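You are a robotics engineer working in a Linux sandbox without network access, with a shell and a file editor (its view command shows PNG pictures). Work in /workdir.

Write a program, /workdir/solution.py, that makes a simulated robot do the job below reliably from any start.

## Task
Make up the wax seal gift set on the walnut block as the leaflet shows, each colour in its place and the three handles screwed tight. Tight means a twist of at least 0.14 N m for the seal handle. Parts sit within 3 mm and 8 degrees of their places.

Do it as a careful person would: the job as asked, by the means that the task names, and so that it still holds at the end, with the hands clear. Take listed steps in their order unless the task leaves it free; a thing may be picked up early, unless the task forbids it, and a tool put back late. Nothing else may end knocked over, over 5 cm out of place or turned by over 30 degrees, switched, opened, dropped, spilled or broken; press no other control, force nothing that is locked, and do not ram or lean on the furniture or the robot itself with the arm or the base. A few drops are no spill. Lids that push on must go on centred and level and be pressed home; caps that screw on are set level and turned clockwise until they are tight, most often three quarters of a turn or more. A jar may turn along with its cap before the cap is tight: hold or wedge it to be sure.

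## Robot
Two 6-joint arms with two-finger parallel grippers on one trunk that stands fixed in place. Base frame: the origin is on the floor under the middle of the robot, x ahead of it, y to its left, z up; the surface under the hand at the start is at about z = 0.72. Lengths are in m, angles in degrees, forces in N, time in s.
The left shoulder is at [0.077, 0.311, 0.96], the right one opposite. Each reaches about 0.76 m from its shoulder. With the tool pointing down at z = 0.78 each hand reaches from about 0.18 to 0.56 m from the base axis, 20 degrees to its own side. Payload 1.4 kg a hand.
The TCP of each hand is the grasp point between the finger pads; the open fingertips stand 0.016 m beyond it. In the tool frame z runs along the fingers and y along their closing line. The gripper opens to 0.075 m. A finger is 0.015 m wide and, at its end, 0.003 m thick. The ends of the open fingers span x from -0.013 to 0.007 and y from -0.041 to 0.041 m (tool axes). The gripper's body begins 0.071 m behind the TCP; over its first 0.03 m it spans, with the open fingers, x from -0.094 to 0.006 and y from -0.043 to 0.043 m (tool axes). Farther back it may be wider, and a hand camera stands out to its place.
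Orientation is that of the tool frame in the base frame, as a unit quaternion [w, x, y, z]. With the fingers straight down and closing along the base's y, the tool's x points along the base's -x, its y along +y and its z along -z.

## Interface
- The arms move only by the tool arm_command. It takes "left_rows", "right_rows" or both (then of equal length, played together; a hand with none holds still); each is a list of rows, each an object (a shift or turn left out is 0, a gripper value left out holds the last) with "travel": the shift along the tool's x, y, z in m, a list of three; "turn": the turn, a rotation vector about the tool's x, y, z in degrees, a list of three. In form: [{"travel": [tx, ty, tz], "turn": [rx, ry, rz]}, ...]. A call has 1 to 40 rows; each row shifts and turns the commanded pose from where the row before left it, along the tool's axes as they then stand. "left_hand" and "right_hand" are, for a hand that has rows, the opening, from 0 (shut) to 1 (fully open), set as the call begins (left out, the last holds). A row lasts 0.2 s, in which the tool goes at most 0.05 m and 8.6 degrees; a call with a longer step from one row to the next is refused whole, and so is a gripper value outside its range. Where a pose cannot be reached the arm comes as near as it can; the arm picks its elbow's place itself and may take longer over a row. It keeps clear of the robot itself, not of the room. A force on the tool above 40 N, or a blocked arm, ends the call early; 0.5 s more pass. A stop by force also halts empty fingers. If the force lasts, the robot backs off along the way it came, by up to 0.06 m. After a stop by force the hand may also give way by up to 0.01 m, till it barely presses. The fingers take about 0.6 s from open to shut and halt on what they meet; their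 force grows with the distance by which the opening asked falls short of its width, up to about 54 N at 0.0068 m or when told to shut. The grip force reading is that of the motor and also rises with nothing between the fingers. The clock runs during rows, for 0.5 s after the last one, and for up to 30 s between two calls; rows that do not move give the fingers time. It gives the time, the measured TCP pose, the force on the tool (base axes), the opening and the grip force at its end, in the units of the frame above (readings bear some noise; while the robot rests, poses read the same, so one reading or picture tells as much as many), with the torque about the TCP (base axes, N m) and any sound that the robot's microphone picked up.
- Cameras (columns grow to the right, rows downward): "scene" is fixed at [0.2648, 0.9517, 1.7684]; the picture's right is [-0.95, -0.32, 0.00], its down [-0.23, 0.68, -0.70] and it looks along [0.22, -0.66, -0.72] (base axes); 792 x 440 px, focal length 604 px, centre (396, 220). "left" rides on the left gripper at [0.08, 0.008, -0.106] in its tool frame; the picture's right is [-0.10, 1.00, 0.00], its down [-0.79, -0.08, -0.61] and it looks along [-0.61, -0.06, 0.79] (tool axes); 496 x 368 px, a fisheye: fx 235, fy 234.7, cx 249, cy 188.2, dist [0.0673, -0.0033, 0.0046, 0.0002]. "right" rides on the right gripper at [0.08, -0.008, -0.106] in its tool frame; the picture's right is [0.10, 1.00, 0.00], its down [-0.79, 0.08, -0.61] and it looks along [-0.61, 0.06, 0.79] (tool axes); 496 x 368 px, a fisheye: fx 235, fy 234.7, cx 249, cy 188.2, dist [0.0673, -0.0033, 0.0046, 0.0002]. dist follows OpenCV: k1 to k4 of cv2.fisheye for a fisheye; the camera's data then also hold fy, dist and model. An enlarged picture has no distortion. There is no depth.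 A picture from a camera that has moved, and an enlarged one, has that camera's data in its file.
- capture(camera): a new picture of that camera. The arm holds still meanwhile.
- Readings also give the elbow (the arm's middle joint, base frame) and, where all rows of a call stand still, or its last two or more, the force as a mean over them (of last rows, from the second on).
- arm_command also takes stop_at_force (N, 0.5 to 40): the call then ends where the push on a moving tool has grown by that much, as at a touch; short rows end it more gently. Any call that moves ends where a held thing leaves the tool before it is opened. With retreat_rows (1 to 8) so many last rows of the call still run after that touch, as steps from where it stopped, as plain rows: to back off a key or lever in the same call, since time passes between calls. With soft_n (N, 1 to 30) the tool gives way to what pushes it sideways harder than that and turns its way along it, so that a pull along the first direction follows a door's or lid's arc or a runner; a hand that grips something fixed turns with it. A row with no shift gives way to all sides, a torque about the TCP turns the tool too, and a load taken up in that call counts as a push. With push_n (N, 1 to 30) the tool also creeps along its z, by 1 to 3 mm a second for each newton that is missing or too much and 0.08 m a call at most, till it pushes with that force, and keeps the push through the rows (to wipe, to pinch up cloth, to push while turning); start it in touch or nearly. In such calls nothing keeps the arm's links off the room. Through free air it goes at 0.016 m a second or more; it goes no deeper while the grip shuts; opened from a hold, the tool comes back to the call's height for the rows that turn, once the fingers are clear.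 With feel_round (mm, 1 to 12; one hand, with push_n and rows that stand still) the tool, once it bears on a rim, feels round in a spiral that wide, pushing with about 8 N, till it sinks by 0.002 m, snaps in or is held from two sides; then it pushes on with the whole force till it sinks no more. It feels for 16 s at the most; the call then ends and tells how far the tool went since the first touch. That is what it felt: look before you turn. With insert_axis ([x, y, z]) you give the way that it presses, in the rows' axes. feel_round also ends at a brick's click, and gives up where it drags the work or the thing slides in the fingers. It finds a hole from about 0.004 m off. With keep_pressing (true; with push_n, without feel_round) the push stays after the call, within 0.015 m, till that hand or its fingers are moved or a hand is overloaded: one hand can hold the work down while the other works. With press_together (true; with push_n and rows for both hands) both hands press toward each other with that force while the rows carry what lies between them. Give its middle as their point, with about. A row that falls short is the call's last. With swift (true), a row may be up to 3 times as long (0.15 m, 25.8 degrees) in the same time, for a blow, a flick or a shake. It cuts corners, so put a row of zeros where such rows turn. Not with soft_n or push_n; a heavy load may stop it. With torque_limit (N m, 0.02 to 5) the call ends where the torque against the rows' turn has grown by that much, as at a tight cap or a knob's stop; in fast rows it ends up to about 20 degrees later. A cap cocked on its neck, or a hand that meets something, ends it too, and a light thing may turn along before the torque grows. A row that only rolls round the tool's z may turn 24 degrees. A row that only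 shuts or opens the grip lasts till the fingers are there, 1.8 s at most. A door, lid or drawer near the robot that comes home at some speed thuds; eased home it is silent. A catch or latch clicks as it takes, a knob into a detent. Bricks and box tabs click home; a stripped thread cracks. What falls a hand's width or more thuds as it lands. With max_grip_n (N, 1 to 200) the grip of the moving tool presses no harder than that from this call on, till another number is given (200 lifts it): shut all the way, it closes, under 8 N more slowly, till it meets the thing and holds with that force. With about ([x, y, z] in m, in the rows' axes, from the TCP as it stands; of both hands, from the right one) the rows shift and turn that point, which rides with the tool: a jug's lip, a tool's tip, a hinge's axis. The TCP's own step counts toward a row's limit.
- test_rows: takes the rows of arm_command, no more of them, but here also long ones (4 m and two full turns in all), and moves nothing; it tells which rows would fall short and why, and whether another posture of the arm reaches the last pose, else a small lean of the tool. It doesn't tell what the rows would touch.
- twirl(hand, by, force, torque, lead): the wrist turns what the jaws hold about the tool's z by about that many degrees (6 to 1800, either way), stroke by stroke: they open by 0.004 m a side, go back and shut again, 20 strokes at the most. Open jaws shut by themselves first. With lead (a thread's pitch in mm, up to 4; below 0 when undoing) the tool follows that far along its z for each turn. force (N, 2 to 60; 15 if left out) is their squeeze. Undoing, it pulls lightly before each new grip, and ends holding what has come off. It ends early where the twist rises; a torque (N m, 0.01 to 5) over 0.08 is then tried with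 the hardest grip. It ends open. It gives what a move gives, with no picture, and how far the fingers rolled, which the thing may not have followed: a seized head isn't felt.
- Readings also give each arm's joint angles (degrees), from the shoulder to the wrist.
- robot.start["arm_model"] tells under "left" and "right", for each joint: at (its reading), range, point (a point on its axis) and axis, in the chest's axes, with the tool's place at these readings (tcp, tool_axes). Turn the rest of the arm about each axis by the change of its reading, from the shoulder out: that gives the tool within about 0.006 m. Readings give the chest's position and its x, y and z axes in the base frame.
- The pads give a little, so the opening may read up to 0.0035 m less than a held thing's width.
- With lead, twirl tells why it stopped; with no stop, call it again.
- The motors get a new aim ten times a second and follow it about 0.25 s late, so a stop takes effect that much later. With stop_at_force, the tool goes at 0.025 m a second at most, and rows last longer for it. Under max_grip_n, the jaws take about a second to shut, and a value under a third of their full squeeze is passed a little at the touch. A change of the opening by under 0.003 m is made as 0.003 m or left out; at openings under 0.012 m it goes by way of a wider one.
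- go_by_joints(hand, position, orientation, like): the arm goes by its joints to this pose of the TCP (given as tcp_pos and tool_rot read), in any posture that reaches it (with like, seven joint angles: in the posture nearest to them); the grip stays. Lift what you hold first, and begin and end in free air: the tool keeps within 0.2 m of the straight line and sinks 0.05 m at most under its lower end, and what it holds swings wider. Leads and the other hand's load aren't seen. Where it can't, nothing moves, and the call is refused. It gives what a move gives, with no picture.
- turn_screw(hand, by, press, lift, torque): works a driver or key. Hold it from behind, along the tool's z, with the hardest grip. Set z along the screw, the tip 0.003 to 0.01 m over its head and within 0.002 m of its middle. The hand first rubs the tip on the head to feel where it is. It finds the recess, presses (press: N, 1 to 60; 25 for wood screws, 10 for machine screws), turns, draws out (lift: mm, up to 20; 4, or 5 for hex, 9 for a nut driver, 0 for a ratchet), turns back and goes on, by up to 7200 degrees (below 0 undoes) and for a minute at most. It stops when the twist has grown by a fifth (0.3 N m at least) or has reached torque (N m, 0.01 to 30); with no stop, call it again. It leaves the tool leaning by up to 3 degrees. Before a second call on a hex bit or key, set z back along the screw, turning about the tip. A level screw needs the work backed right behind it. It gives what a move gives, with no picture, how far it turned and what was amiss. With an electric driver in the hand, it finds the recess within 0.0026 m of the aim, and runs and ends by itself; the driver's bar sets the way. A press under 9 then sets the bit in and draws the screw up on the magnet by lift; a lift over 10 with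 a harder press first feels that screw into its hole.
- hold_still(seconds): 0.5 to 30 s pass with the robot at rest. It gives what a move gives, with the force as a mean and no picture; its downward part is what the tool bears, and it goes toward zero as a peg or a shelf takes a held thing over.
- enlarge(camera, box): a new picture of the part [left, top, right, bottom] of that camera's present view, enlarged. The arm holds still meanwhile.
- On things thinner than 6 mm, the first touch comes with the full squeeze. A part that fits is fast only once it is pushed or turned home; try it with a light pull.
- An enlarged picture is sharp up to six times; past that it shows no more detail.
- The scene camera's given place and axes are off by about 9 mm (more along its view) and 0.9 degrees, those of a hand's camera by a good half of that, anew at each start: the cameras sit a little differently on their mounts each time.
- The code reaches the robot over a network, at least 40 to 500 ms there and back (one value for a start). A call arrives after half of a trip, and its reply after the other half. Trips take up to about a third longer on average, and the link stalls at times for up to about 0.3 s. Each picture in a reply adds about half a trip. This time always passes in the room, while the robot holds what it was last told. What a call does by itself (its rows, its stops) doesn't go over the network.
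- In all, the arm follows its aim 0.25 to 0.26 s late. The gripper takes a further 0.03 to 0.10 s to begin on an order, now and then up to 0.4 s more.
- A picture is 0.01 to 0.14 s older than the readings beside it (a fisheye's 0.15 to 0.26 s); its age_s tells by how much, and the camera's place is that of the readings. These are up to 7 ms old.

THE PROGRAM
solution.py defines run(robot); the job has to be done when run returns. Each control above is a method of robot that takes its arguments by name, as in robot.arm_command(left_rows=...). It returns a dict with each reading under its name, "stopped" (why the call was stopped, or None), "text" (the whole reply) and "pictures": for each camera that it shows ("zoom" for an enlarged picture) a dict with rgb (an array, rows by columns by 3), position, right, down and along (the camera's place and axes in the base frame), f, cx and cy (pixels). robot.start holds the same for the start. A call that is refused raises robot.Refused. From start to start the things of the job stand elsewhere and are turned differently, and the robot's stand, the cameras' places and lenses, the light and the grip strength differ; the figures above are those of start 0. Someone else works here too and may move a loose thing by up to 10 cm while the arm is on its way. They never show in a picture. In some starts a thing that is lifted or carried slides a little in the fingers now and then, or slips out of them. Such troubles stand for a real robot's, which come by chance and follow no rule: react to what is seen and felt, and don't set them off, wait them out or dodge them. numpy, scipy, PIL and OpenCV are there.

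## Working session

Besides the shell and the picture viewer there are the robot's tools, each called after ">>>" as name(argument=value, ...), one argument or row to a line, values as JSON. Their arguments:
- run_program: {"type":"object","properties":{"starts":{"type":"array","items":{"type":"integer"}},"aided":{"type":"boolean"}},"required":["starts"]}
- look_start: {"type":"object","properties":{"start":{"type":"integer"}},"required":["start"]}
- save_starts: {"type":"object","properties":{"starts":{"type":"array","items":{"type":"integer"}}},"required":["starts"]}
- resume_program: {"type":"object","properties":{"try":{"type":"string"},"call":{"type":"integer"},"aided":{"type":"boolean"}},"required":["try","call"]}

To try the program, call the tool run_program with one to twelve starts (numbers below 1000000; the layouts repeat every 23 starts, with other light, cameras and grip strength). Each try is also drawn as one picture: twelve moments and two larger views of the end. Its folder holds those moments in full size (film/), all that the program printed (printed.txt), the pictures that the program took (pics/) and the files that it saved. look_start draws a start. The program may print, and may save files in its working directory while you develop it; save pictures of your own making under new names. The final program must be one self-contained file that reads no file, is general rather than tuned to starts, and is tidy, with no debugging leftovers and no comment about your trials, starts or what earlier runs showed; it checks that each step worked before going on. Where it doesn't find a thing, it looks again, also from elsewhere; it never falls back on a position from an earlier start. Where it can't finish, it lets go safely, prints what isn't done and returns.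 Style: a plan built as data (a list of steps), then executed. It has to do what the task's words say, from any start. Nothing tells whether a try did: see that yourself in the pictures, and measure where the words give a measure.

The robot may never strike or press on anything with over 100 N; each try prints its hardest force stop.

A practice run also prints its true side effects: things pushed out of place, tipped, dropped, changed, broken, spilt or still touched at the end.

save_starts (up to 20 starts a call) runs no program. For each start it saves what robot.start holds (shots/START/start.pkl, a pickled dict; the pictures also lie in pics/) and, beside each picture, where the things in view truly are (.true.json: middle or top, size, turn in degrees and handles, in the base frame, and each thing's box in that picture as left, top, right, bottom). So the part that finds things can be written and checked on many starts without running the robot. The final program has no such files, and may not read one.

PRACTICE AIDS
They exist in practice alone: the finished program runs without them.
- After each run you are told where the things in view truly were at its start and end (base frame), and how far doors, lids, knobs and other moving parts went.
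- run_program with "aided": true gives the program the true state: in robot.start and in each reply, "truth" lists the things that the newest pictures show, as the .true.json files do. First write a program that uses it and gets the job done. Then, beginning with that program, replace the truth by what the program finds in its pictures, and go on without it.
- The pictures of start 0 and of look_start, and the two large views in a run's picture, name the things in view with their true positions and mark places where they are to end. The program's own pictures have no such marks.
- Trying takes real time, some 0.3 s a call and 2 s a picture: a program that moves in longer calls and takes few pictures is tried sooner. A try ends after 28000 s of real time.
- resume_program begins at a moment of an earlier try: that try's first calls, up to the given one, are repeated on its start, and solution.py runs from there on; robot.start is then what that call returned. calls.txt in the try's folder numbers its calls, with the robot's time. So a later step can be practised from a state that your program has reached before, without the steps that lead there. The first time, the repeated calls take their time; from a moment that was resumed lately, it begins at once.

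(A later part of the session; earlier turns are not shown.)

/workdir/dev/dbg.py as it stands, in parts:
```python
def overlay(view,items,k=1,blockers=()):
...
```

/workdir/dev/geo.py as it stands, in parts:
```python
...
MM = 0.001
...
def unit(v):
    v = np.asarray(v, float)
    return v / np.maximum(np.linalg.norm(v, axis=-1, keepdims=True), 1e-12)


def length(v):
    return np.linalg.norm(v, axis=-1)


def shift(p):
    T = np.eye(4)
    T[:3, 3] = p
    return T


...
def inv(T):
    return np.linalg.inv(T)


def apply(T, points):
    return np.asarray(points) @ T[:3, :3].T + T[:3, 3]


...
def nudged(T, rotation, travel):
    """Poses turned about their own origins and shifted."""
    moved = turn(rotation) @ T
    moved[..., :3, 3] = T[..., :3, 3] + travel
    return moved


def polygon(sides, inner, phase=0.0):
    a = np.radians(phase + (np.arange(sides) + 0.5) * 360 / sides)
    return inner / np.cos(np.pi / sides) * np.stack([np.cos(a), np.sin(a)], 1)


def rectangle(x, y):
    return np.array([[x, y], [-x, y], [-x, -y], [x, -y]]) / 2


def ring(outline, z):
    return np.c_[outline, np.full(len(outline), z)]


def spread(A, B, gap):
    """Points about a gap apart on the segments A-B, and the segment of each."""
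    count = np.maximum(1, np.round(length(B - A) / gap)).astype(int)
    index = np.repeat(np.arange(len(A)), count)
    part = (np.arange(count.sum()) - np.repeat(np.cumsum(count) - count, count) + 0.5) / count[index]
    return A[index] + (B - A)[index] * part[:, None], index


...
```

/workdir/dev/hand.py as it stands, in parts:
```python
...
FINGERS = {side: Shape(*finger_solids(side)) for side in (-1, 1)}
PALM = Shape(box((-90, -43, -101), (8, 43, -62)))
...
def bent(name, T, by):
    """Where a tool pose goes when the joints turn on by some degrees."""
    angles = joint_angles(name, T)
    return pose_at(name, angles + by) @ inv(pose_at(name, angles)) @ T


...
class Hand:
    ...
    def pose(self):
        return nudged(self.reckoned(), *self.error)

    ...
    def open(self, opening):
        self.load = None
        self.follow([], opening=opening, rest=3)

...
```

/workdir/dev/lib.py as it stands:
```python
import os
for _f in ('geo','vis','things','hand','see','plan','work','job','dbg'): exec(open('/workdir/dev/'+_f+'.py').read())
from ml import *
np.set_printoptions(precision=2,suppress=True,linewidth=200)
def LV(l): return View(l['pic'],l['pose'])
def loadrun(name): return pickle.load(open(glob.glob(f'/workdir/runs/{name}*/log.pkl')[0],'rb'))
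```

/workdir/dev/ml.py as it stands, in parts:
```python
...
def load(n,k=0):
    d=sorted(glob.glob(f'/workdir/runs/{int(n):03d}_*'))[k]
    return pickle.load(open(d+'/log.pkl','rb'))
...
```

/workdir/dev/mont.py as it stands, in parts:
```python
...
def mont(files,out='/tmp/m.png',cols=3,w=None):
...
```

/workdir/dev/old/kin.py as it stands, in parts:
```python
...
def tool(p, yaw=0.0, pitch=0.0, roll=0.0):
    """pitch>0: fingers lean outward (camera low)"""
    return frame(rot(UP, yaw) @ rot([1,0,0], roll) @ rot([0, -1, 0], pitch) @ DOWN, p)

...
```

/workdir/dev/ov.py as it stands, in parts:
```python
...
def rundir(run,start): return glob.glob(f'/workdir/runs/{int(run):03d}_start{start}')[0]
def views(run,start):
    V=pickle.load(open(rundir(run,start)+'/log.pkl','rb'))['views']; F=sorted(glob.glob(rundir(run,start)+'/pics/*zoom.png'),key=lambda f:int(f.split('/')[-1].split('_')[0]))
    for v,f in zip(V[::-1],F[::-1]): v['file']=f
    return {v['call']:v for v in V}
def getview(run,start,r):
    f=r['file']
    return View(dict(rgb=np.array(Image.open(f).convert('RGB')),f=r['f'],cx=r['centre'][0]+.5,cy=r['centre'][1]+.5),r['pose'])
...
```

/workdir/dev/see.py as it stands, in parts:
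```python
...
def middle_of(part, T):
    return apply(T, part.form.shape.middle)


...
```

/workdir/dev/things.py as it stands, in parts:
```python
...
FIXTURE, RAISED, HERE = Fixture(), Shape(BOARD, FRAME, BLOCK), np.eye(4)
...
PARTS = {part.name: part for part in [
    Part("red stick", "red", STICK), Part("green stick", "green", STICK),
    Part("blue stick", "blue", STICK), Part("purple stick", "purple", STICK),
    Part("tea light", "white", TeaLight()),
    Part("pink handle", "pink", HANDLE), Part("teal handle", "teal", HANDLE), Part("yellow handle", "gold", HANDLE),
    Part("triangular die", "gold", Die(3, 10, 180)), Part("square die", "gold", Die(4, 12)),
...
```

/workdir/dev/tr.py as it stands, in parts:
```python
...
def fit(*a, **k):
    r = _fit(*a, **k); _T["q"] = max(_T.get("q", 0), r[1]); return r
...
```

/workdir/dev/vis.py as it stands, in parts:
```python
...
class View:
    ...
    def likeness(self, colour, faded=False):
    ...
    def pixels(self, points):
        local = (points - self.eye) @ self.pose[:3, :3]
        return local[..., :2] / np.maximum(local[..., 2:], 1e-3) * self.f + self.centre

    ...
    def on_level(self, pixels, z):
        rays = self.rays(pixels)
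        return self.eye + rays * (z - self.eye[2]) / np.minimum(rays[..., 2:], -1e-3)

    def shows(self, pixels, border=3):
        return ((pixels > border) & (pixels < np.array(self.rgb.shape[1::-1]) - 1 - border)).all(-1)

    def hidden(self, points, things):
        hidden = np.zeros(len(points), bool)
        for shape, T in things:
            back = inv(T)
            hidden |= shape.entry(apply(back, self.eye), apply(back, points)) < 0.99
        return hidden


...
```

View /tmp/m1.png

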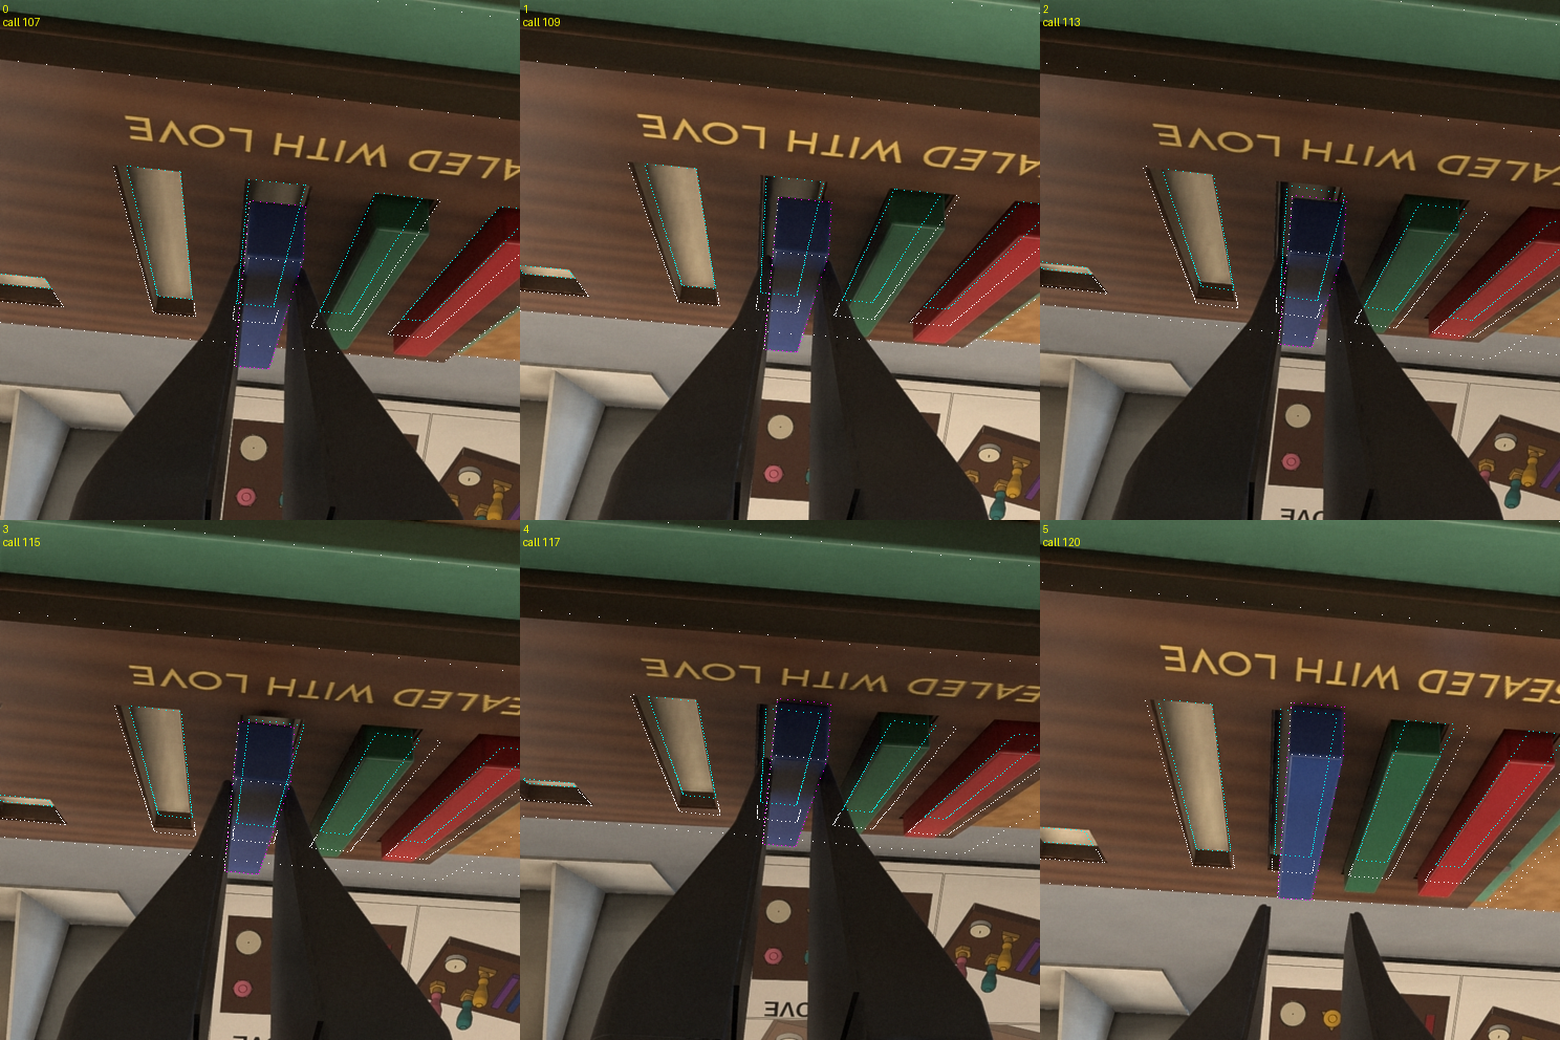

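View /tmp/m2.png

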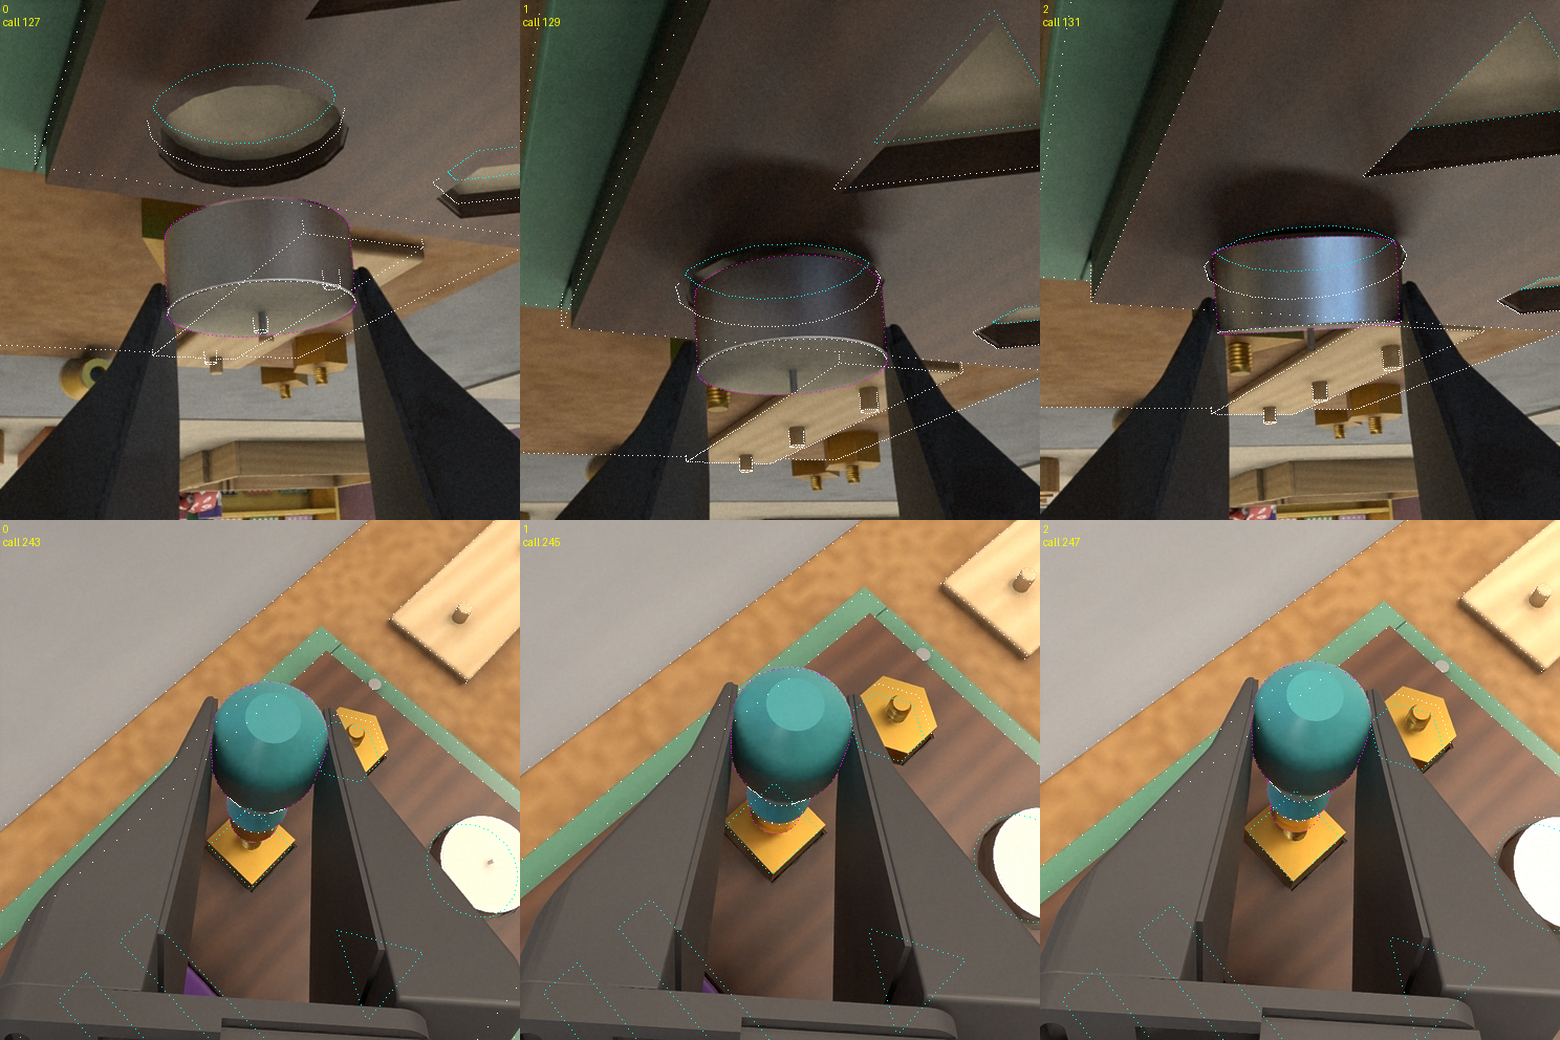

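```bash
cd /workdir/dev; cat > loceval.py <<'E'
from ov import *
import time
def cases(run,start,held=True):
    L=pickle.load(open(rundir(run,start)+'/log.pkl','rb')); V=views(run,start)
    B=[t for v in V.values() for t in v['truth'] or [] if 'walnut' in t['name']]
    o=np.array(B[0]['centre'])+[0,0,.01]
    for c,r in V.items():
        if 'loc' not in r or not r['loc'] or not r['load'] or not r['items']: continue
        m=[m for m in L['marks'] if m['call']<c][-1]
        if c>300 and start!=9: continue
        name,T,q=r['items'][-1]; part=PARTS[name]
        if q<.5: continue
        cen=middle_of(part,T); tt=[t for t in r['truth'] if name.split()[-1] in t['name']]
        if not tt: continue
        Bn=[t for t in r['truth'] if 'walnut' in t['name']]
        if Bn: o=np.array(Bn[0]['centre'])+[0,0,.01]
        t=min(tt,key=lambda t:length(t['centre']-o-cen)); true=np.array(t['centre'])-o
        if length(true-cen)>.015: continue
        yield dict(run=run,start=start,call=c,r=r,placed=r.get('placed',m['placed']),name=name,local=apply(inv(r['pose']),cen),true=true,was=true-cen,
                   prior=nudged(r['base']@bent(r['hand'],r['reading'],r['bias']),*r['error']),reck=r['base']@bent(r['hand'],r['reading'],r['bias']))
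def setup(k,tool):
    r=k['r']; v=getview(k['run'],k['start'],r); v.pose=tool@r['mount']
    grip=[(FINGERS[s],tool@shift(s*Y*r['width']/2)) for s in (-1,1)]+[(PALM,tool),(PARTS[k['name']].form.shape,tool@inv(r['load'][1]))]
    return v,grip,[(PARTS[n].form.shape,T) for n,T in k['placed'].items()]
if __name__=='__main__':
    K=[k for s in (0,1,2,5) for k in cases(23,s)]; print(len(K), K[0]['r']['truth'][0])
    E=np.array([k['was'] for k in K])*1000; print(E.mean(0),E.std(0),np.percentile(length(E),[50,80,90,95,100]))
    pickle.dump(K,open('/tmp/K.pkl','wb'))
E
OMP_NUM_THREADS=1 python3 loceval.py
cat > c48.py <<'E'
from loceval import *
K=pickle.load(open('/tmp/K.pkl','rb'))
ims=[]
for k in [k for k in K if length(k['was'])<.0015 and k['r']['loc']>.5][::9][:6]:
    v=getview(k['run'],k['start'],k['r']); im=np.array(Image.fromarray(v.rgb).resize((v.rgb.shape[1]*2,v.rgb.shape[0]*2)))
    for (w,z,col) in ((0,0,(255,255,255)),(0,-10,(255,0,255)),(26,-10,(0,255,255)),(26,-19,(255,255,0))):
        loop=ring(rectangle(150+w,260+w),z)*MM; P,_=spread(loop,np.roll(loop,-1,0),.002); P=P[~v.hidden(P,[(RAISED,HERE)])]
        for p in v.pixels(P): cv2.circle(im,tuple(np.int32(np.clip(2*p+1,-9,9999))),2,col,-1)
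    ims.append(im)
mont(ims,cols=3,w=640)
E
OMP_NUM_THREADS=1 python3 c48.py
```

```text
156 {'name': 'square seal die', 'centre': [0.613, -0.254, 0.741], 'size': [0.024, 0.024, 0.025], 'yaw': 72.0, 'tilt': 0, 'foot_top_z': [0.729, 0.754]}
[ 0.82 -0.3  -0.37] [1.87 1.72 1.64] [1.67 4.74 5.4  6.15 8.32]
```

View /tmp/m.png

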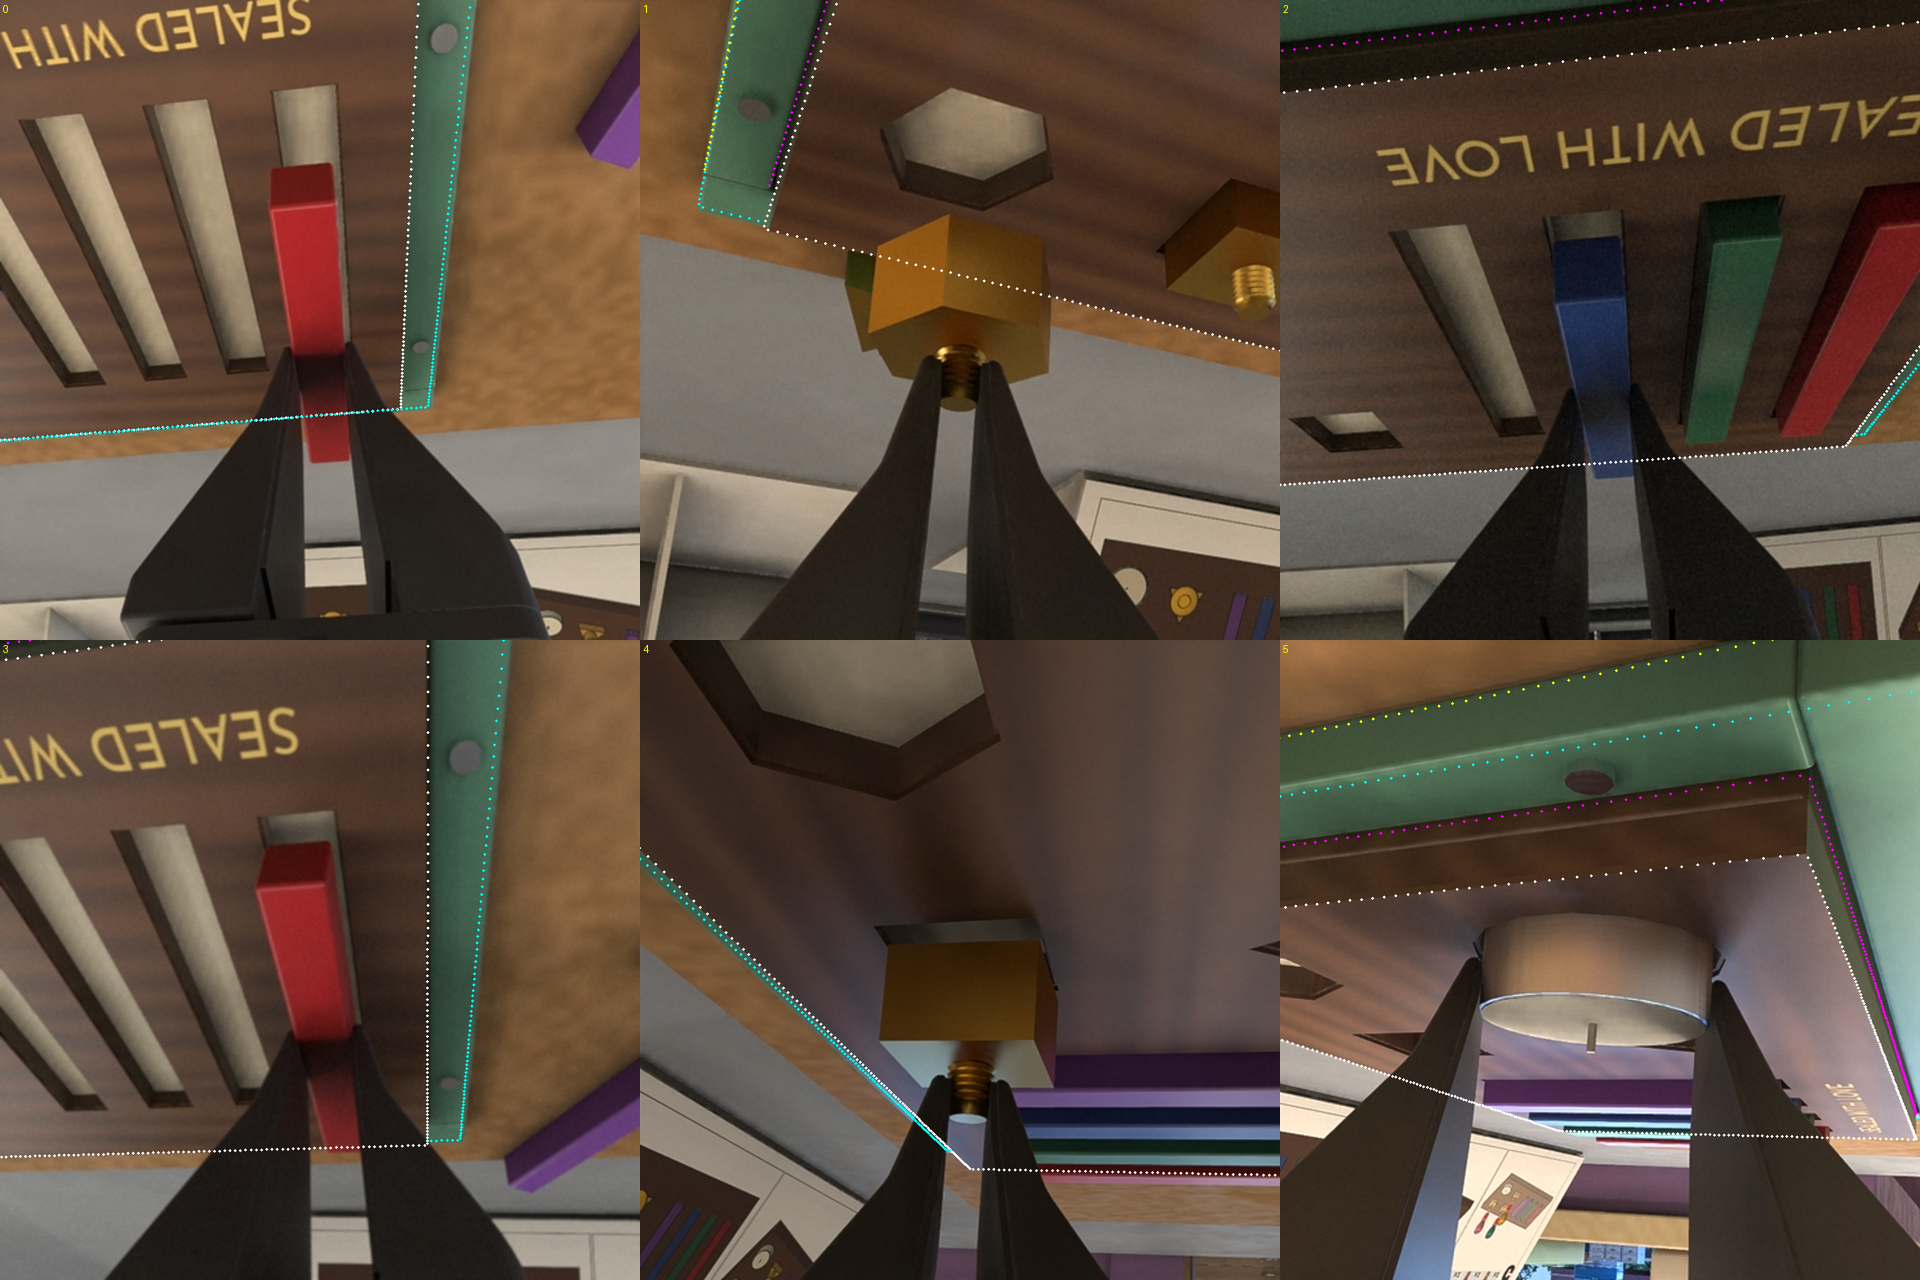

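```bash
cd /workdir/dev; cat > c49.py <<'E'
from loceval import *
import sys
K=pickle.load(open('/tmp/K.pkl','rb'))
class Landmarks:
    middle=np.zeros(3)
    def __init__(self,view,placed,blockers,o):
        gap=max(0.6*MM,5*length(view.on_level(view.centre,0)-view.eye).clip(0,.4)/view.f)
        found=[]
        P,A,O=FIXTURE.edges(view.eye,gap); keep=np.ones(len(P),bool)
        if o.get('noboard'): keep=(abs(P[:,0])<.095)&(abs(P[:,1])<.15)
        found.append((P[keep],A[keep],O[keep],placed))
        for w,z in o.get('rings',()):
            loop=ring(rectangle(150+w,260+w),z)*MM; P,i=spread(loop,np.roll(loop,-1,0),3*gap); A=unit(np.roll(loop,-1,0)-loop)[i]
            found.append((P,A,np.zeros(len(P),bool),placed+[(RAISED,HERE)]))
        for th in placed if o.get('parts') else []:
            shape,T=th; P,A,_=shape.edges(apply(inv(T),view.eye),gap*o.get('dense',1)); P=apply(T,P); k=P[:,2]>0.5*MM
            found.append((P[k],(A@T[:3,:3].T)[k],np.zeros(k.sum(),bool),[t for t in placed if t is not th]))
        out=[]
        for P,A,O,bl in found:
            k=view.shows(view.pixels(P)); k[k]=~view.hidden(P[k],bl+blockers); out.append((P[k],A[k],O[k]))
        self.found=[np.concatenate(x) for x in zip(*out)]
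    def edges(self,eye,gap): return self.found
def loc(v,tool,blockers,placed,o):
    L=Landmarks(v,placed,blockers,o); pale=v.likeness('pale')
    span=MM*v.f/min(.4,length(v.on_level(v.centre,0)-v.eye))
    starts=[(HERE,mm) for mm in o.get('spans',(1.5,4))]+[(shift(v.pose[:3,:2]@p*MM),2) for p in (polygon(o['ring'],3.5) if o.get('ring') else [])]
    T,score=max((fit(v,L,S,o.get('rot',.8),o.get('sh',3),[],pale,max(3,span*mm),HERE,tool[:3,3]) for S,mm in starts),key=lambda f:f[1])
    if o.get('again'):
        v.pose=inv(T)@v.pose; L=Landmarks(v,placed,[(s,inv(T)@B) for s,B in blockers],o)
        T2,score=fit(v,L,HERE,o.get('rot',.8),o.get('sh',3),[],pale,3,inv(T),(inv(T)@tool)[:3,3]); T=T@T2
    return inv(T)@tool,score
def ev(o,prior='reck',show=False):
    t=time.time(); E=[];Q=[]
    for k in K:
        tool=k[prior]; v,grip,placed=setup(k,tool)
        T,q=loc(v,tool,grip,placed,o); E.append(k['true']-apply(T@k['r']['mount'],k['local'])); Q.append(q)
    E=np.array(E)*1000; d=length(E-[.3,0,-.3])
    print(o,prior,'\n   ',E.mean(0),E.std(0),np.percentile(d,[50,80,90,95,100]),'q',np.percentile(Q,[0,10,50]),'%.2fs'%((time.time()-t)/len(K)),flush=True)
    if show:
        for k,e,q,x in zip(K,E,Q,d):
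            if x>2.8: print('      ',k['start'],k['call'],k['name'],e,'q%.2f'%q,'was',k['was']*1000)
if __name__=='__main__':
    R=((1.5,-10.3),(26,-19))
    if sys.argv[1]=='a':
        ev({}); ev(dict(parts=1)); ev(dict(parts=1,rings=R),show=True)
    else:
        ev(dict(parts=1,rings=R,noboard=1)); ev(dict(parts=1,rings=R,ring=6),show=True)
E
export OMP_NUM_THREADS=1; python3 c49.py a > /tmp/a.txt & python3 c49.py b > /tmp/b.txt; wait; cat /tmp/a.txt /tmp/b.txt
```

```text
{} reck 
    [ 0.88 -0.32 -0.38] [1.74 1.65 1.66] [ 1.42  4.32  5.12  5.59 11.8 ] q [0.27 0.4  0.5 ] 0.06s
{'parts': 1} reck 
    [ 0.83  0.06 -0.25] [1.77 1.51 1.03] [1.5  2.82 5.01 5.44 7.58] q [0.27 0.37 0.49] 0.10s
{'parts': 1, 'rings': ((1.5, -10.3), (26, -19))} reck 
    [ 0.81  0.05 -0.25] [1.73 1.5  1.02] [1.54 2.79 4.94 5.35 6.75] q [0.26 0.37 0.48] 0.07s
       0 111 blue stick [ 3.06  0.03 -1.25] q0.48 was [ 3.07  0.08 -1.21]
       0 158 purple stick [ 3.48 -0.94 -4.1 ] q0.53 was [ 3.15 -0.64 -4.05]
       0 160 purple stick [ 3.54  0.1  -4.23] q0.49 was [ 3.43  0.19 -4.18]
       0 234 triangular die [ 5.58  0.75 -0.45] q0.52 was [ 5.53  0.57 -0.39]
       0 236 triangular die [ 5.41  1.45 -0.07] q0.48 was [5.08 0.86 0.24]
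       0 238 triangular die [5.92 1.06 0.26] q0.50 was [5.32 0.2  0.64]
       1 127 tea light [-2.47  3.1  -0.5 ] q0.26 was [-2.98  4.18 -1.7 ]
       1 129 tea light [-2.26  5.35  0.94] q0.36 was [-3.86  4.49  0.93]
       1 131 tea light [-1.82  5.14  0.96] q0.48 was [-1.73  4.98  0.88]
       1 147 tea light [-0.02 -2.45  1.29] q0.55 was [-0.04 -2.45  1.25]
       1 201 triangular die [ 5.41 -0.1   0.21] q0.40 was [ 5.25  0.33 -0.37]
       1 203 triangular die [ 5.81  0.03 -0.29] q0.36 was [ 6.48 -0.85 -0.73]
       1 205 triangular die [ 5.05 -0.73 -0.84] q0.37 was [ 5.16  0.26 -0.72]
       1 223 teal handle [-6.21 -1.71  0.24] q0.41 was [ 1.14 -1.2   0.38]
       1 225 teal handle [-3.02 -1.4   0.77] q0.35 was [ 0.59 -0.16  0.12]
       2 175 square die [2.49 4.59 3.14] q0.58 was [2.55 4.4  3.24]
       2 215 triangular die [ 2.39  4.22 -0.68] q0.44 was [ 2.54  4.63 -0.69]
       2 217 triangular die [5.66 0.27 0.34] q0.43 was [5.74 0.43 0.28]
       2 219 triangular die [ 5.   -0.65  0.55] q0.40 was [5.39 0.19 0.2 ]
       2 221 triangular die [ 4.33 -0.17 -0.21] q0.41 was [ 4.62  0.34 -0.34]
       2 265 teal handle [0.4  2.91 2.34] q0.28 was [ 0.01 -0.47  0.38]
       5 86 blue stick [ 1.72  0.48 -2.77] q0.35 was [ 1.49 -3.45 -2.26]
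       5 153 tea light [-0.75 -3.66  1.7 ] q0.57 was [-0.7  -3.44  1.51]
       5 155 tea light [-0.94 -2.37  1.88] q0.47 was [-1.72 -3.38  2.81]
       5 159 tea light [-1.82 -4.24  1.52] q0.54 was [-1.79 -3.86  1.36]
       5 161 tea light [-0.61 -2.76  0.92] q0.53 was [-0.29 -1.36  0.38]
       5 219 triangular die [-1.29 -4.1  -1.78] q0.51 was [-1.67 -4.59 -0.75]
       5 221 triangular die [-2.44 -4.25 -0.1 ] q0.42 was [-2.19 -4.2  -0.19]
       5 223 triangular die [-2.4  -5.2  -0.47] q0.34 was [-2.18 -4.8  -0.26]
       5 225 triangular die [-2.59 -4.42  0.34] q0.35 was [-2.16 -4.2   1.06]
       5 284 teal handle [ 0.82  4.07 -1.5 ] q0.34 was [-0.59  1.92  0.58]
{'parts': 1, 'rings': ((1.5, -10.3), (26, -19)), 'noboard': 1} reck 
    [ 0.67  0.05 -0.07] [1.8  1.61 1.25] [1.79 3.17 5.05 5.8  6.66] q [0.26 0.37 0.5 ] 0.08s
{'parts': 1, 'rings': ((1.5, -10.3), (26, -19)), 'ring': 6} reck 
    [ 0.92 -0.01 -0.29] [1.57 1.39 0.97] [1.34 2.68 4.77 5.31 6.14] q [0.31 0.39 0.5 ] 0.15s
       0 111 blue stick [ 3.07  0.03 -1.25] q0.48 was [ 3.07  0.08 -1.21]
       0 158 purple stick [ 3.47 -0.94 -4.1 ] q0.53 was [ 3.15 -0.64 -4.05]
       0 160 purple stick [ 3.54  0.1  -4.23] q0.49 was [ 3.43  0.19 -4.18]
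       0 234 triangular die [ 5.58  0.75 -0.45] q0.52 was [ 5.53  0.57 -0.39]
       0 236 triangular die [ 5.41  1.45 -0.07] q0.48 was [5.08 0.86 0.24]
       0 238 triangular die [5.92 1.06 0.26] q0.50 was [5.32 0.2  0.64]
       1 129 tea light [-1.61  2.79  0.36] q0.46 was [-3.86  4.49  0.93]
       1 131 tea light [-1.82  5.14  0.96] q0.48 was [-1.73  4.98  0.88]
       1 147 tea light [-0.02 -2.45  1.29] q0.55 was [-0.04 -2.45  1.25]
       1 201 triangular die [ 5.41 -0.1   0.21] q0.40 was [ 5.25  0.33 -0.37]
       1 203 triangular die [ 5.81  0.03 -0.29] q0.36 was [ 6.48 -0.85 -0.73]
       1 205 triangular die [ 5.06 -0.73 -0.84] q0.37 was [ 5.16  0.26 -0.72]
       2 175 square die [2.49 4.59 3.14] q0.58 was [2.55 4.4  3.24]
       2 215 triangular die [ 2.39  4.22 -0.68] q0.44 was [ 2.54  4.63 -0.69]
       2 217 triangular die [5.66 0.27 0.34] q0.43 was [5.74 0.43 0.28]
       2 219 triangular die [ 5.   -0.65  0.55] q0.40 was [5.39 0.19 0.2 ]
       2 221 triangular die [ 4.34 -0.15 -0.22] q0.41 was [ 4.62  0.34 -0.34]
       2 269 teal handle [ 2.    4.06 -1.07] q0.37 was [ 3.27 -4.7   1.93]
       5 86 blue stick [ 1.8   0.41 -2.88] q0.35 was [ 1.49 -3.45 -2.26]
       5 153 tea light [-0.75 -3.66  1.7 ] q0.57 was [-0.7  -3.44  1.51]
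       5 155 tea light [-0.46 -2.02  1.49] q0.48 was [-1.72 -3.38  2.81]
       5 159 tea light [-1.82 -4.23  1.52] q0.54 was [-1.79 -3.86  1.36]
       5 161 tea light [-0.65 -2.84  0.95] q0.54 was [-0.29 -1.36  0.38]
       5 219 triangular die [-1.29 -4.11 -1.77] q0.52 was [-1.67 -4.59 -0.75]
       5 221 triangular die [-2.45 -4.25 -0.12] q0.42 was [-2.19 -4.2  -0.19]
       5 223 triangular die [-2.4  -5.2  -0.47] q0.34 was [-2.18 -4.8  -0.26]
       5 225 triangular die [-2.59 -4.42  0.33] q0.35 was [-2.16 -4.2   1.06]
```

```bash
cd /workdir/dev; cat > c50.py <<'E'
from c49 import *
R=((1.5,-10.3),(26,-19)); o=dict(parts=1,rings=R,ring=6)
want=[tuple(map(int,a.split(':'))) for a in sys.argv[1:]]; ims=[]
for k in K:
    if (k['start'],k['call']) not in want: continue
    tool=k['reck']; v,grip,placed=setup(k,tool); T,q=loc(v,tool,grip,placed,o); v.pose=T@k['r']['mount']
    name,P,_=k['r']['items'][-1]; P=v.pose@inv(k['r']['pose'])@P
    v2,grip,placed=setup(k,T)
    ims.append(overlay(v,[(Landmarks(v,placed,grip,o),HERE,(0,255,255)),(PARTS[name].form.shape,P,(255,0,255))]))
mont(ims,cols=3,w=640)
E
OMP_NUM_THREADS=1 python3 c50.py 0:160 1:131 2:175 2:269 5:153 5:159
```

```text
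(no output)
```

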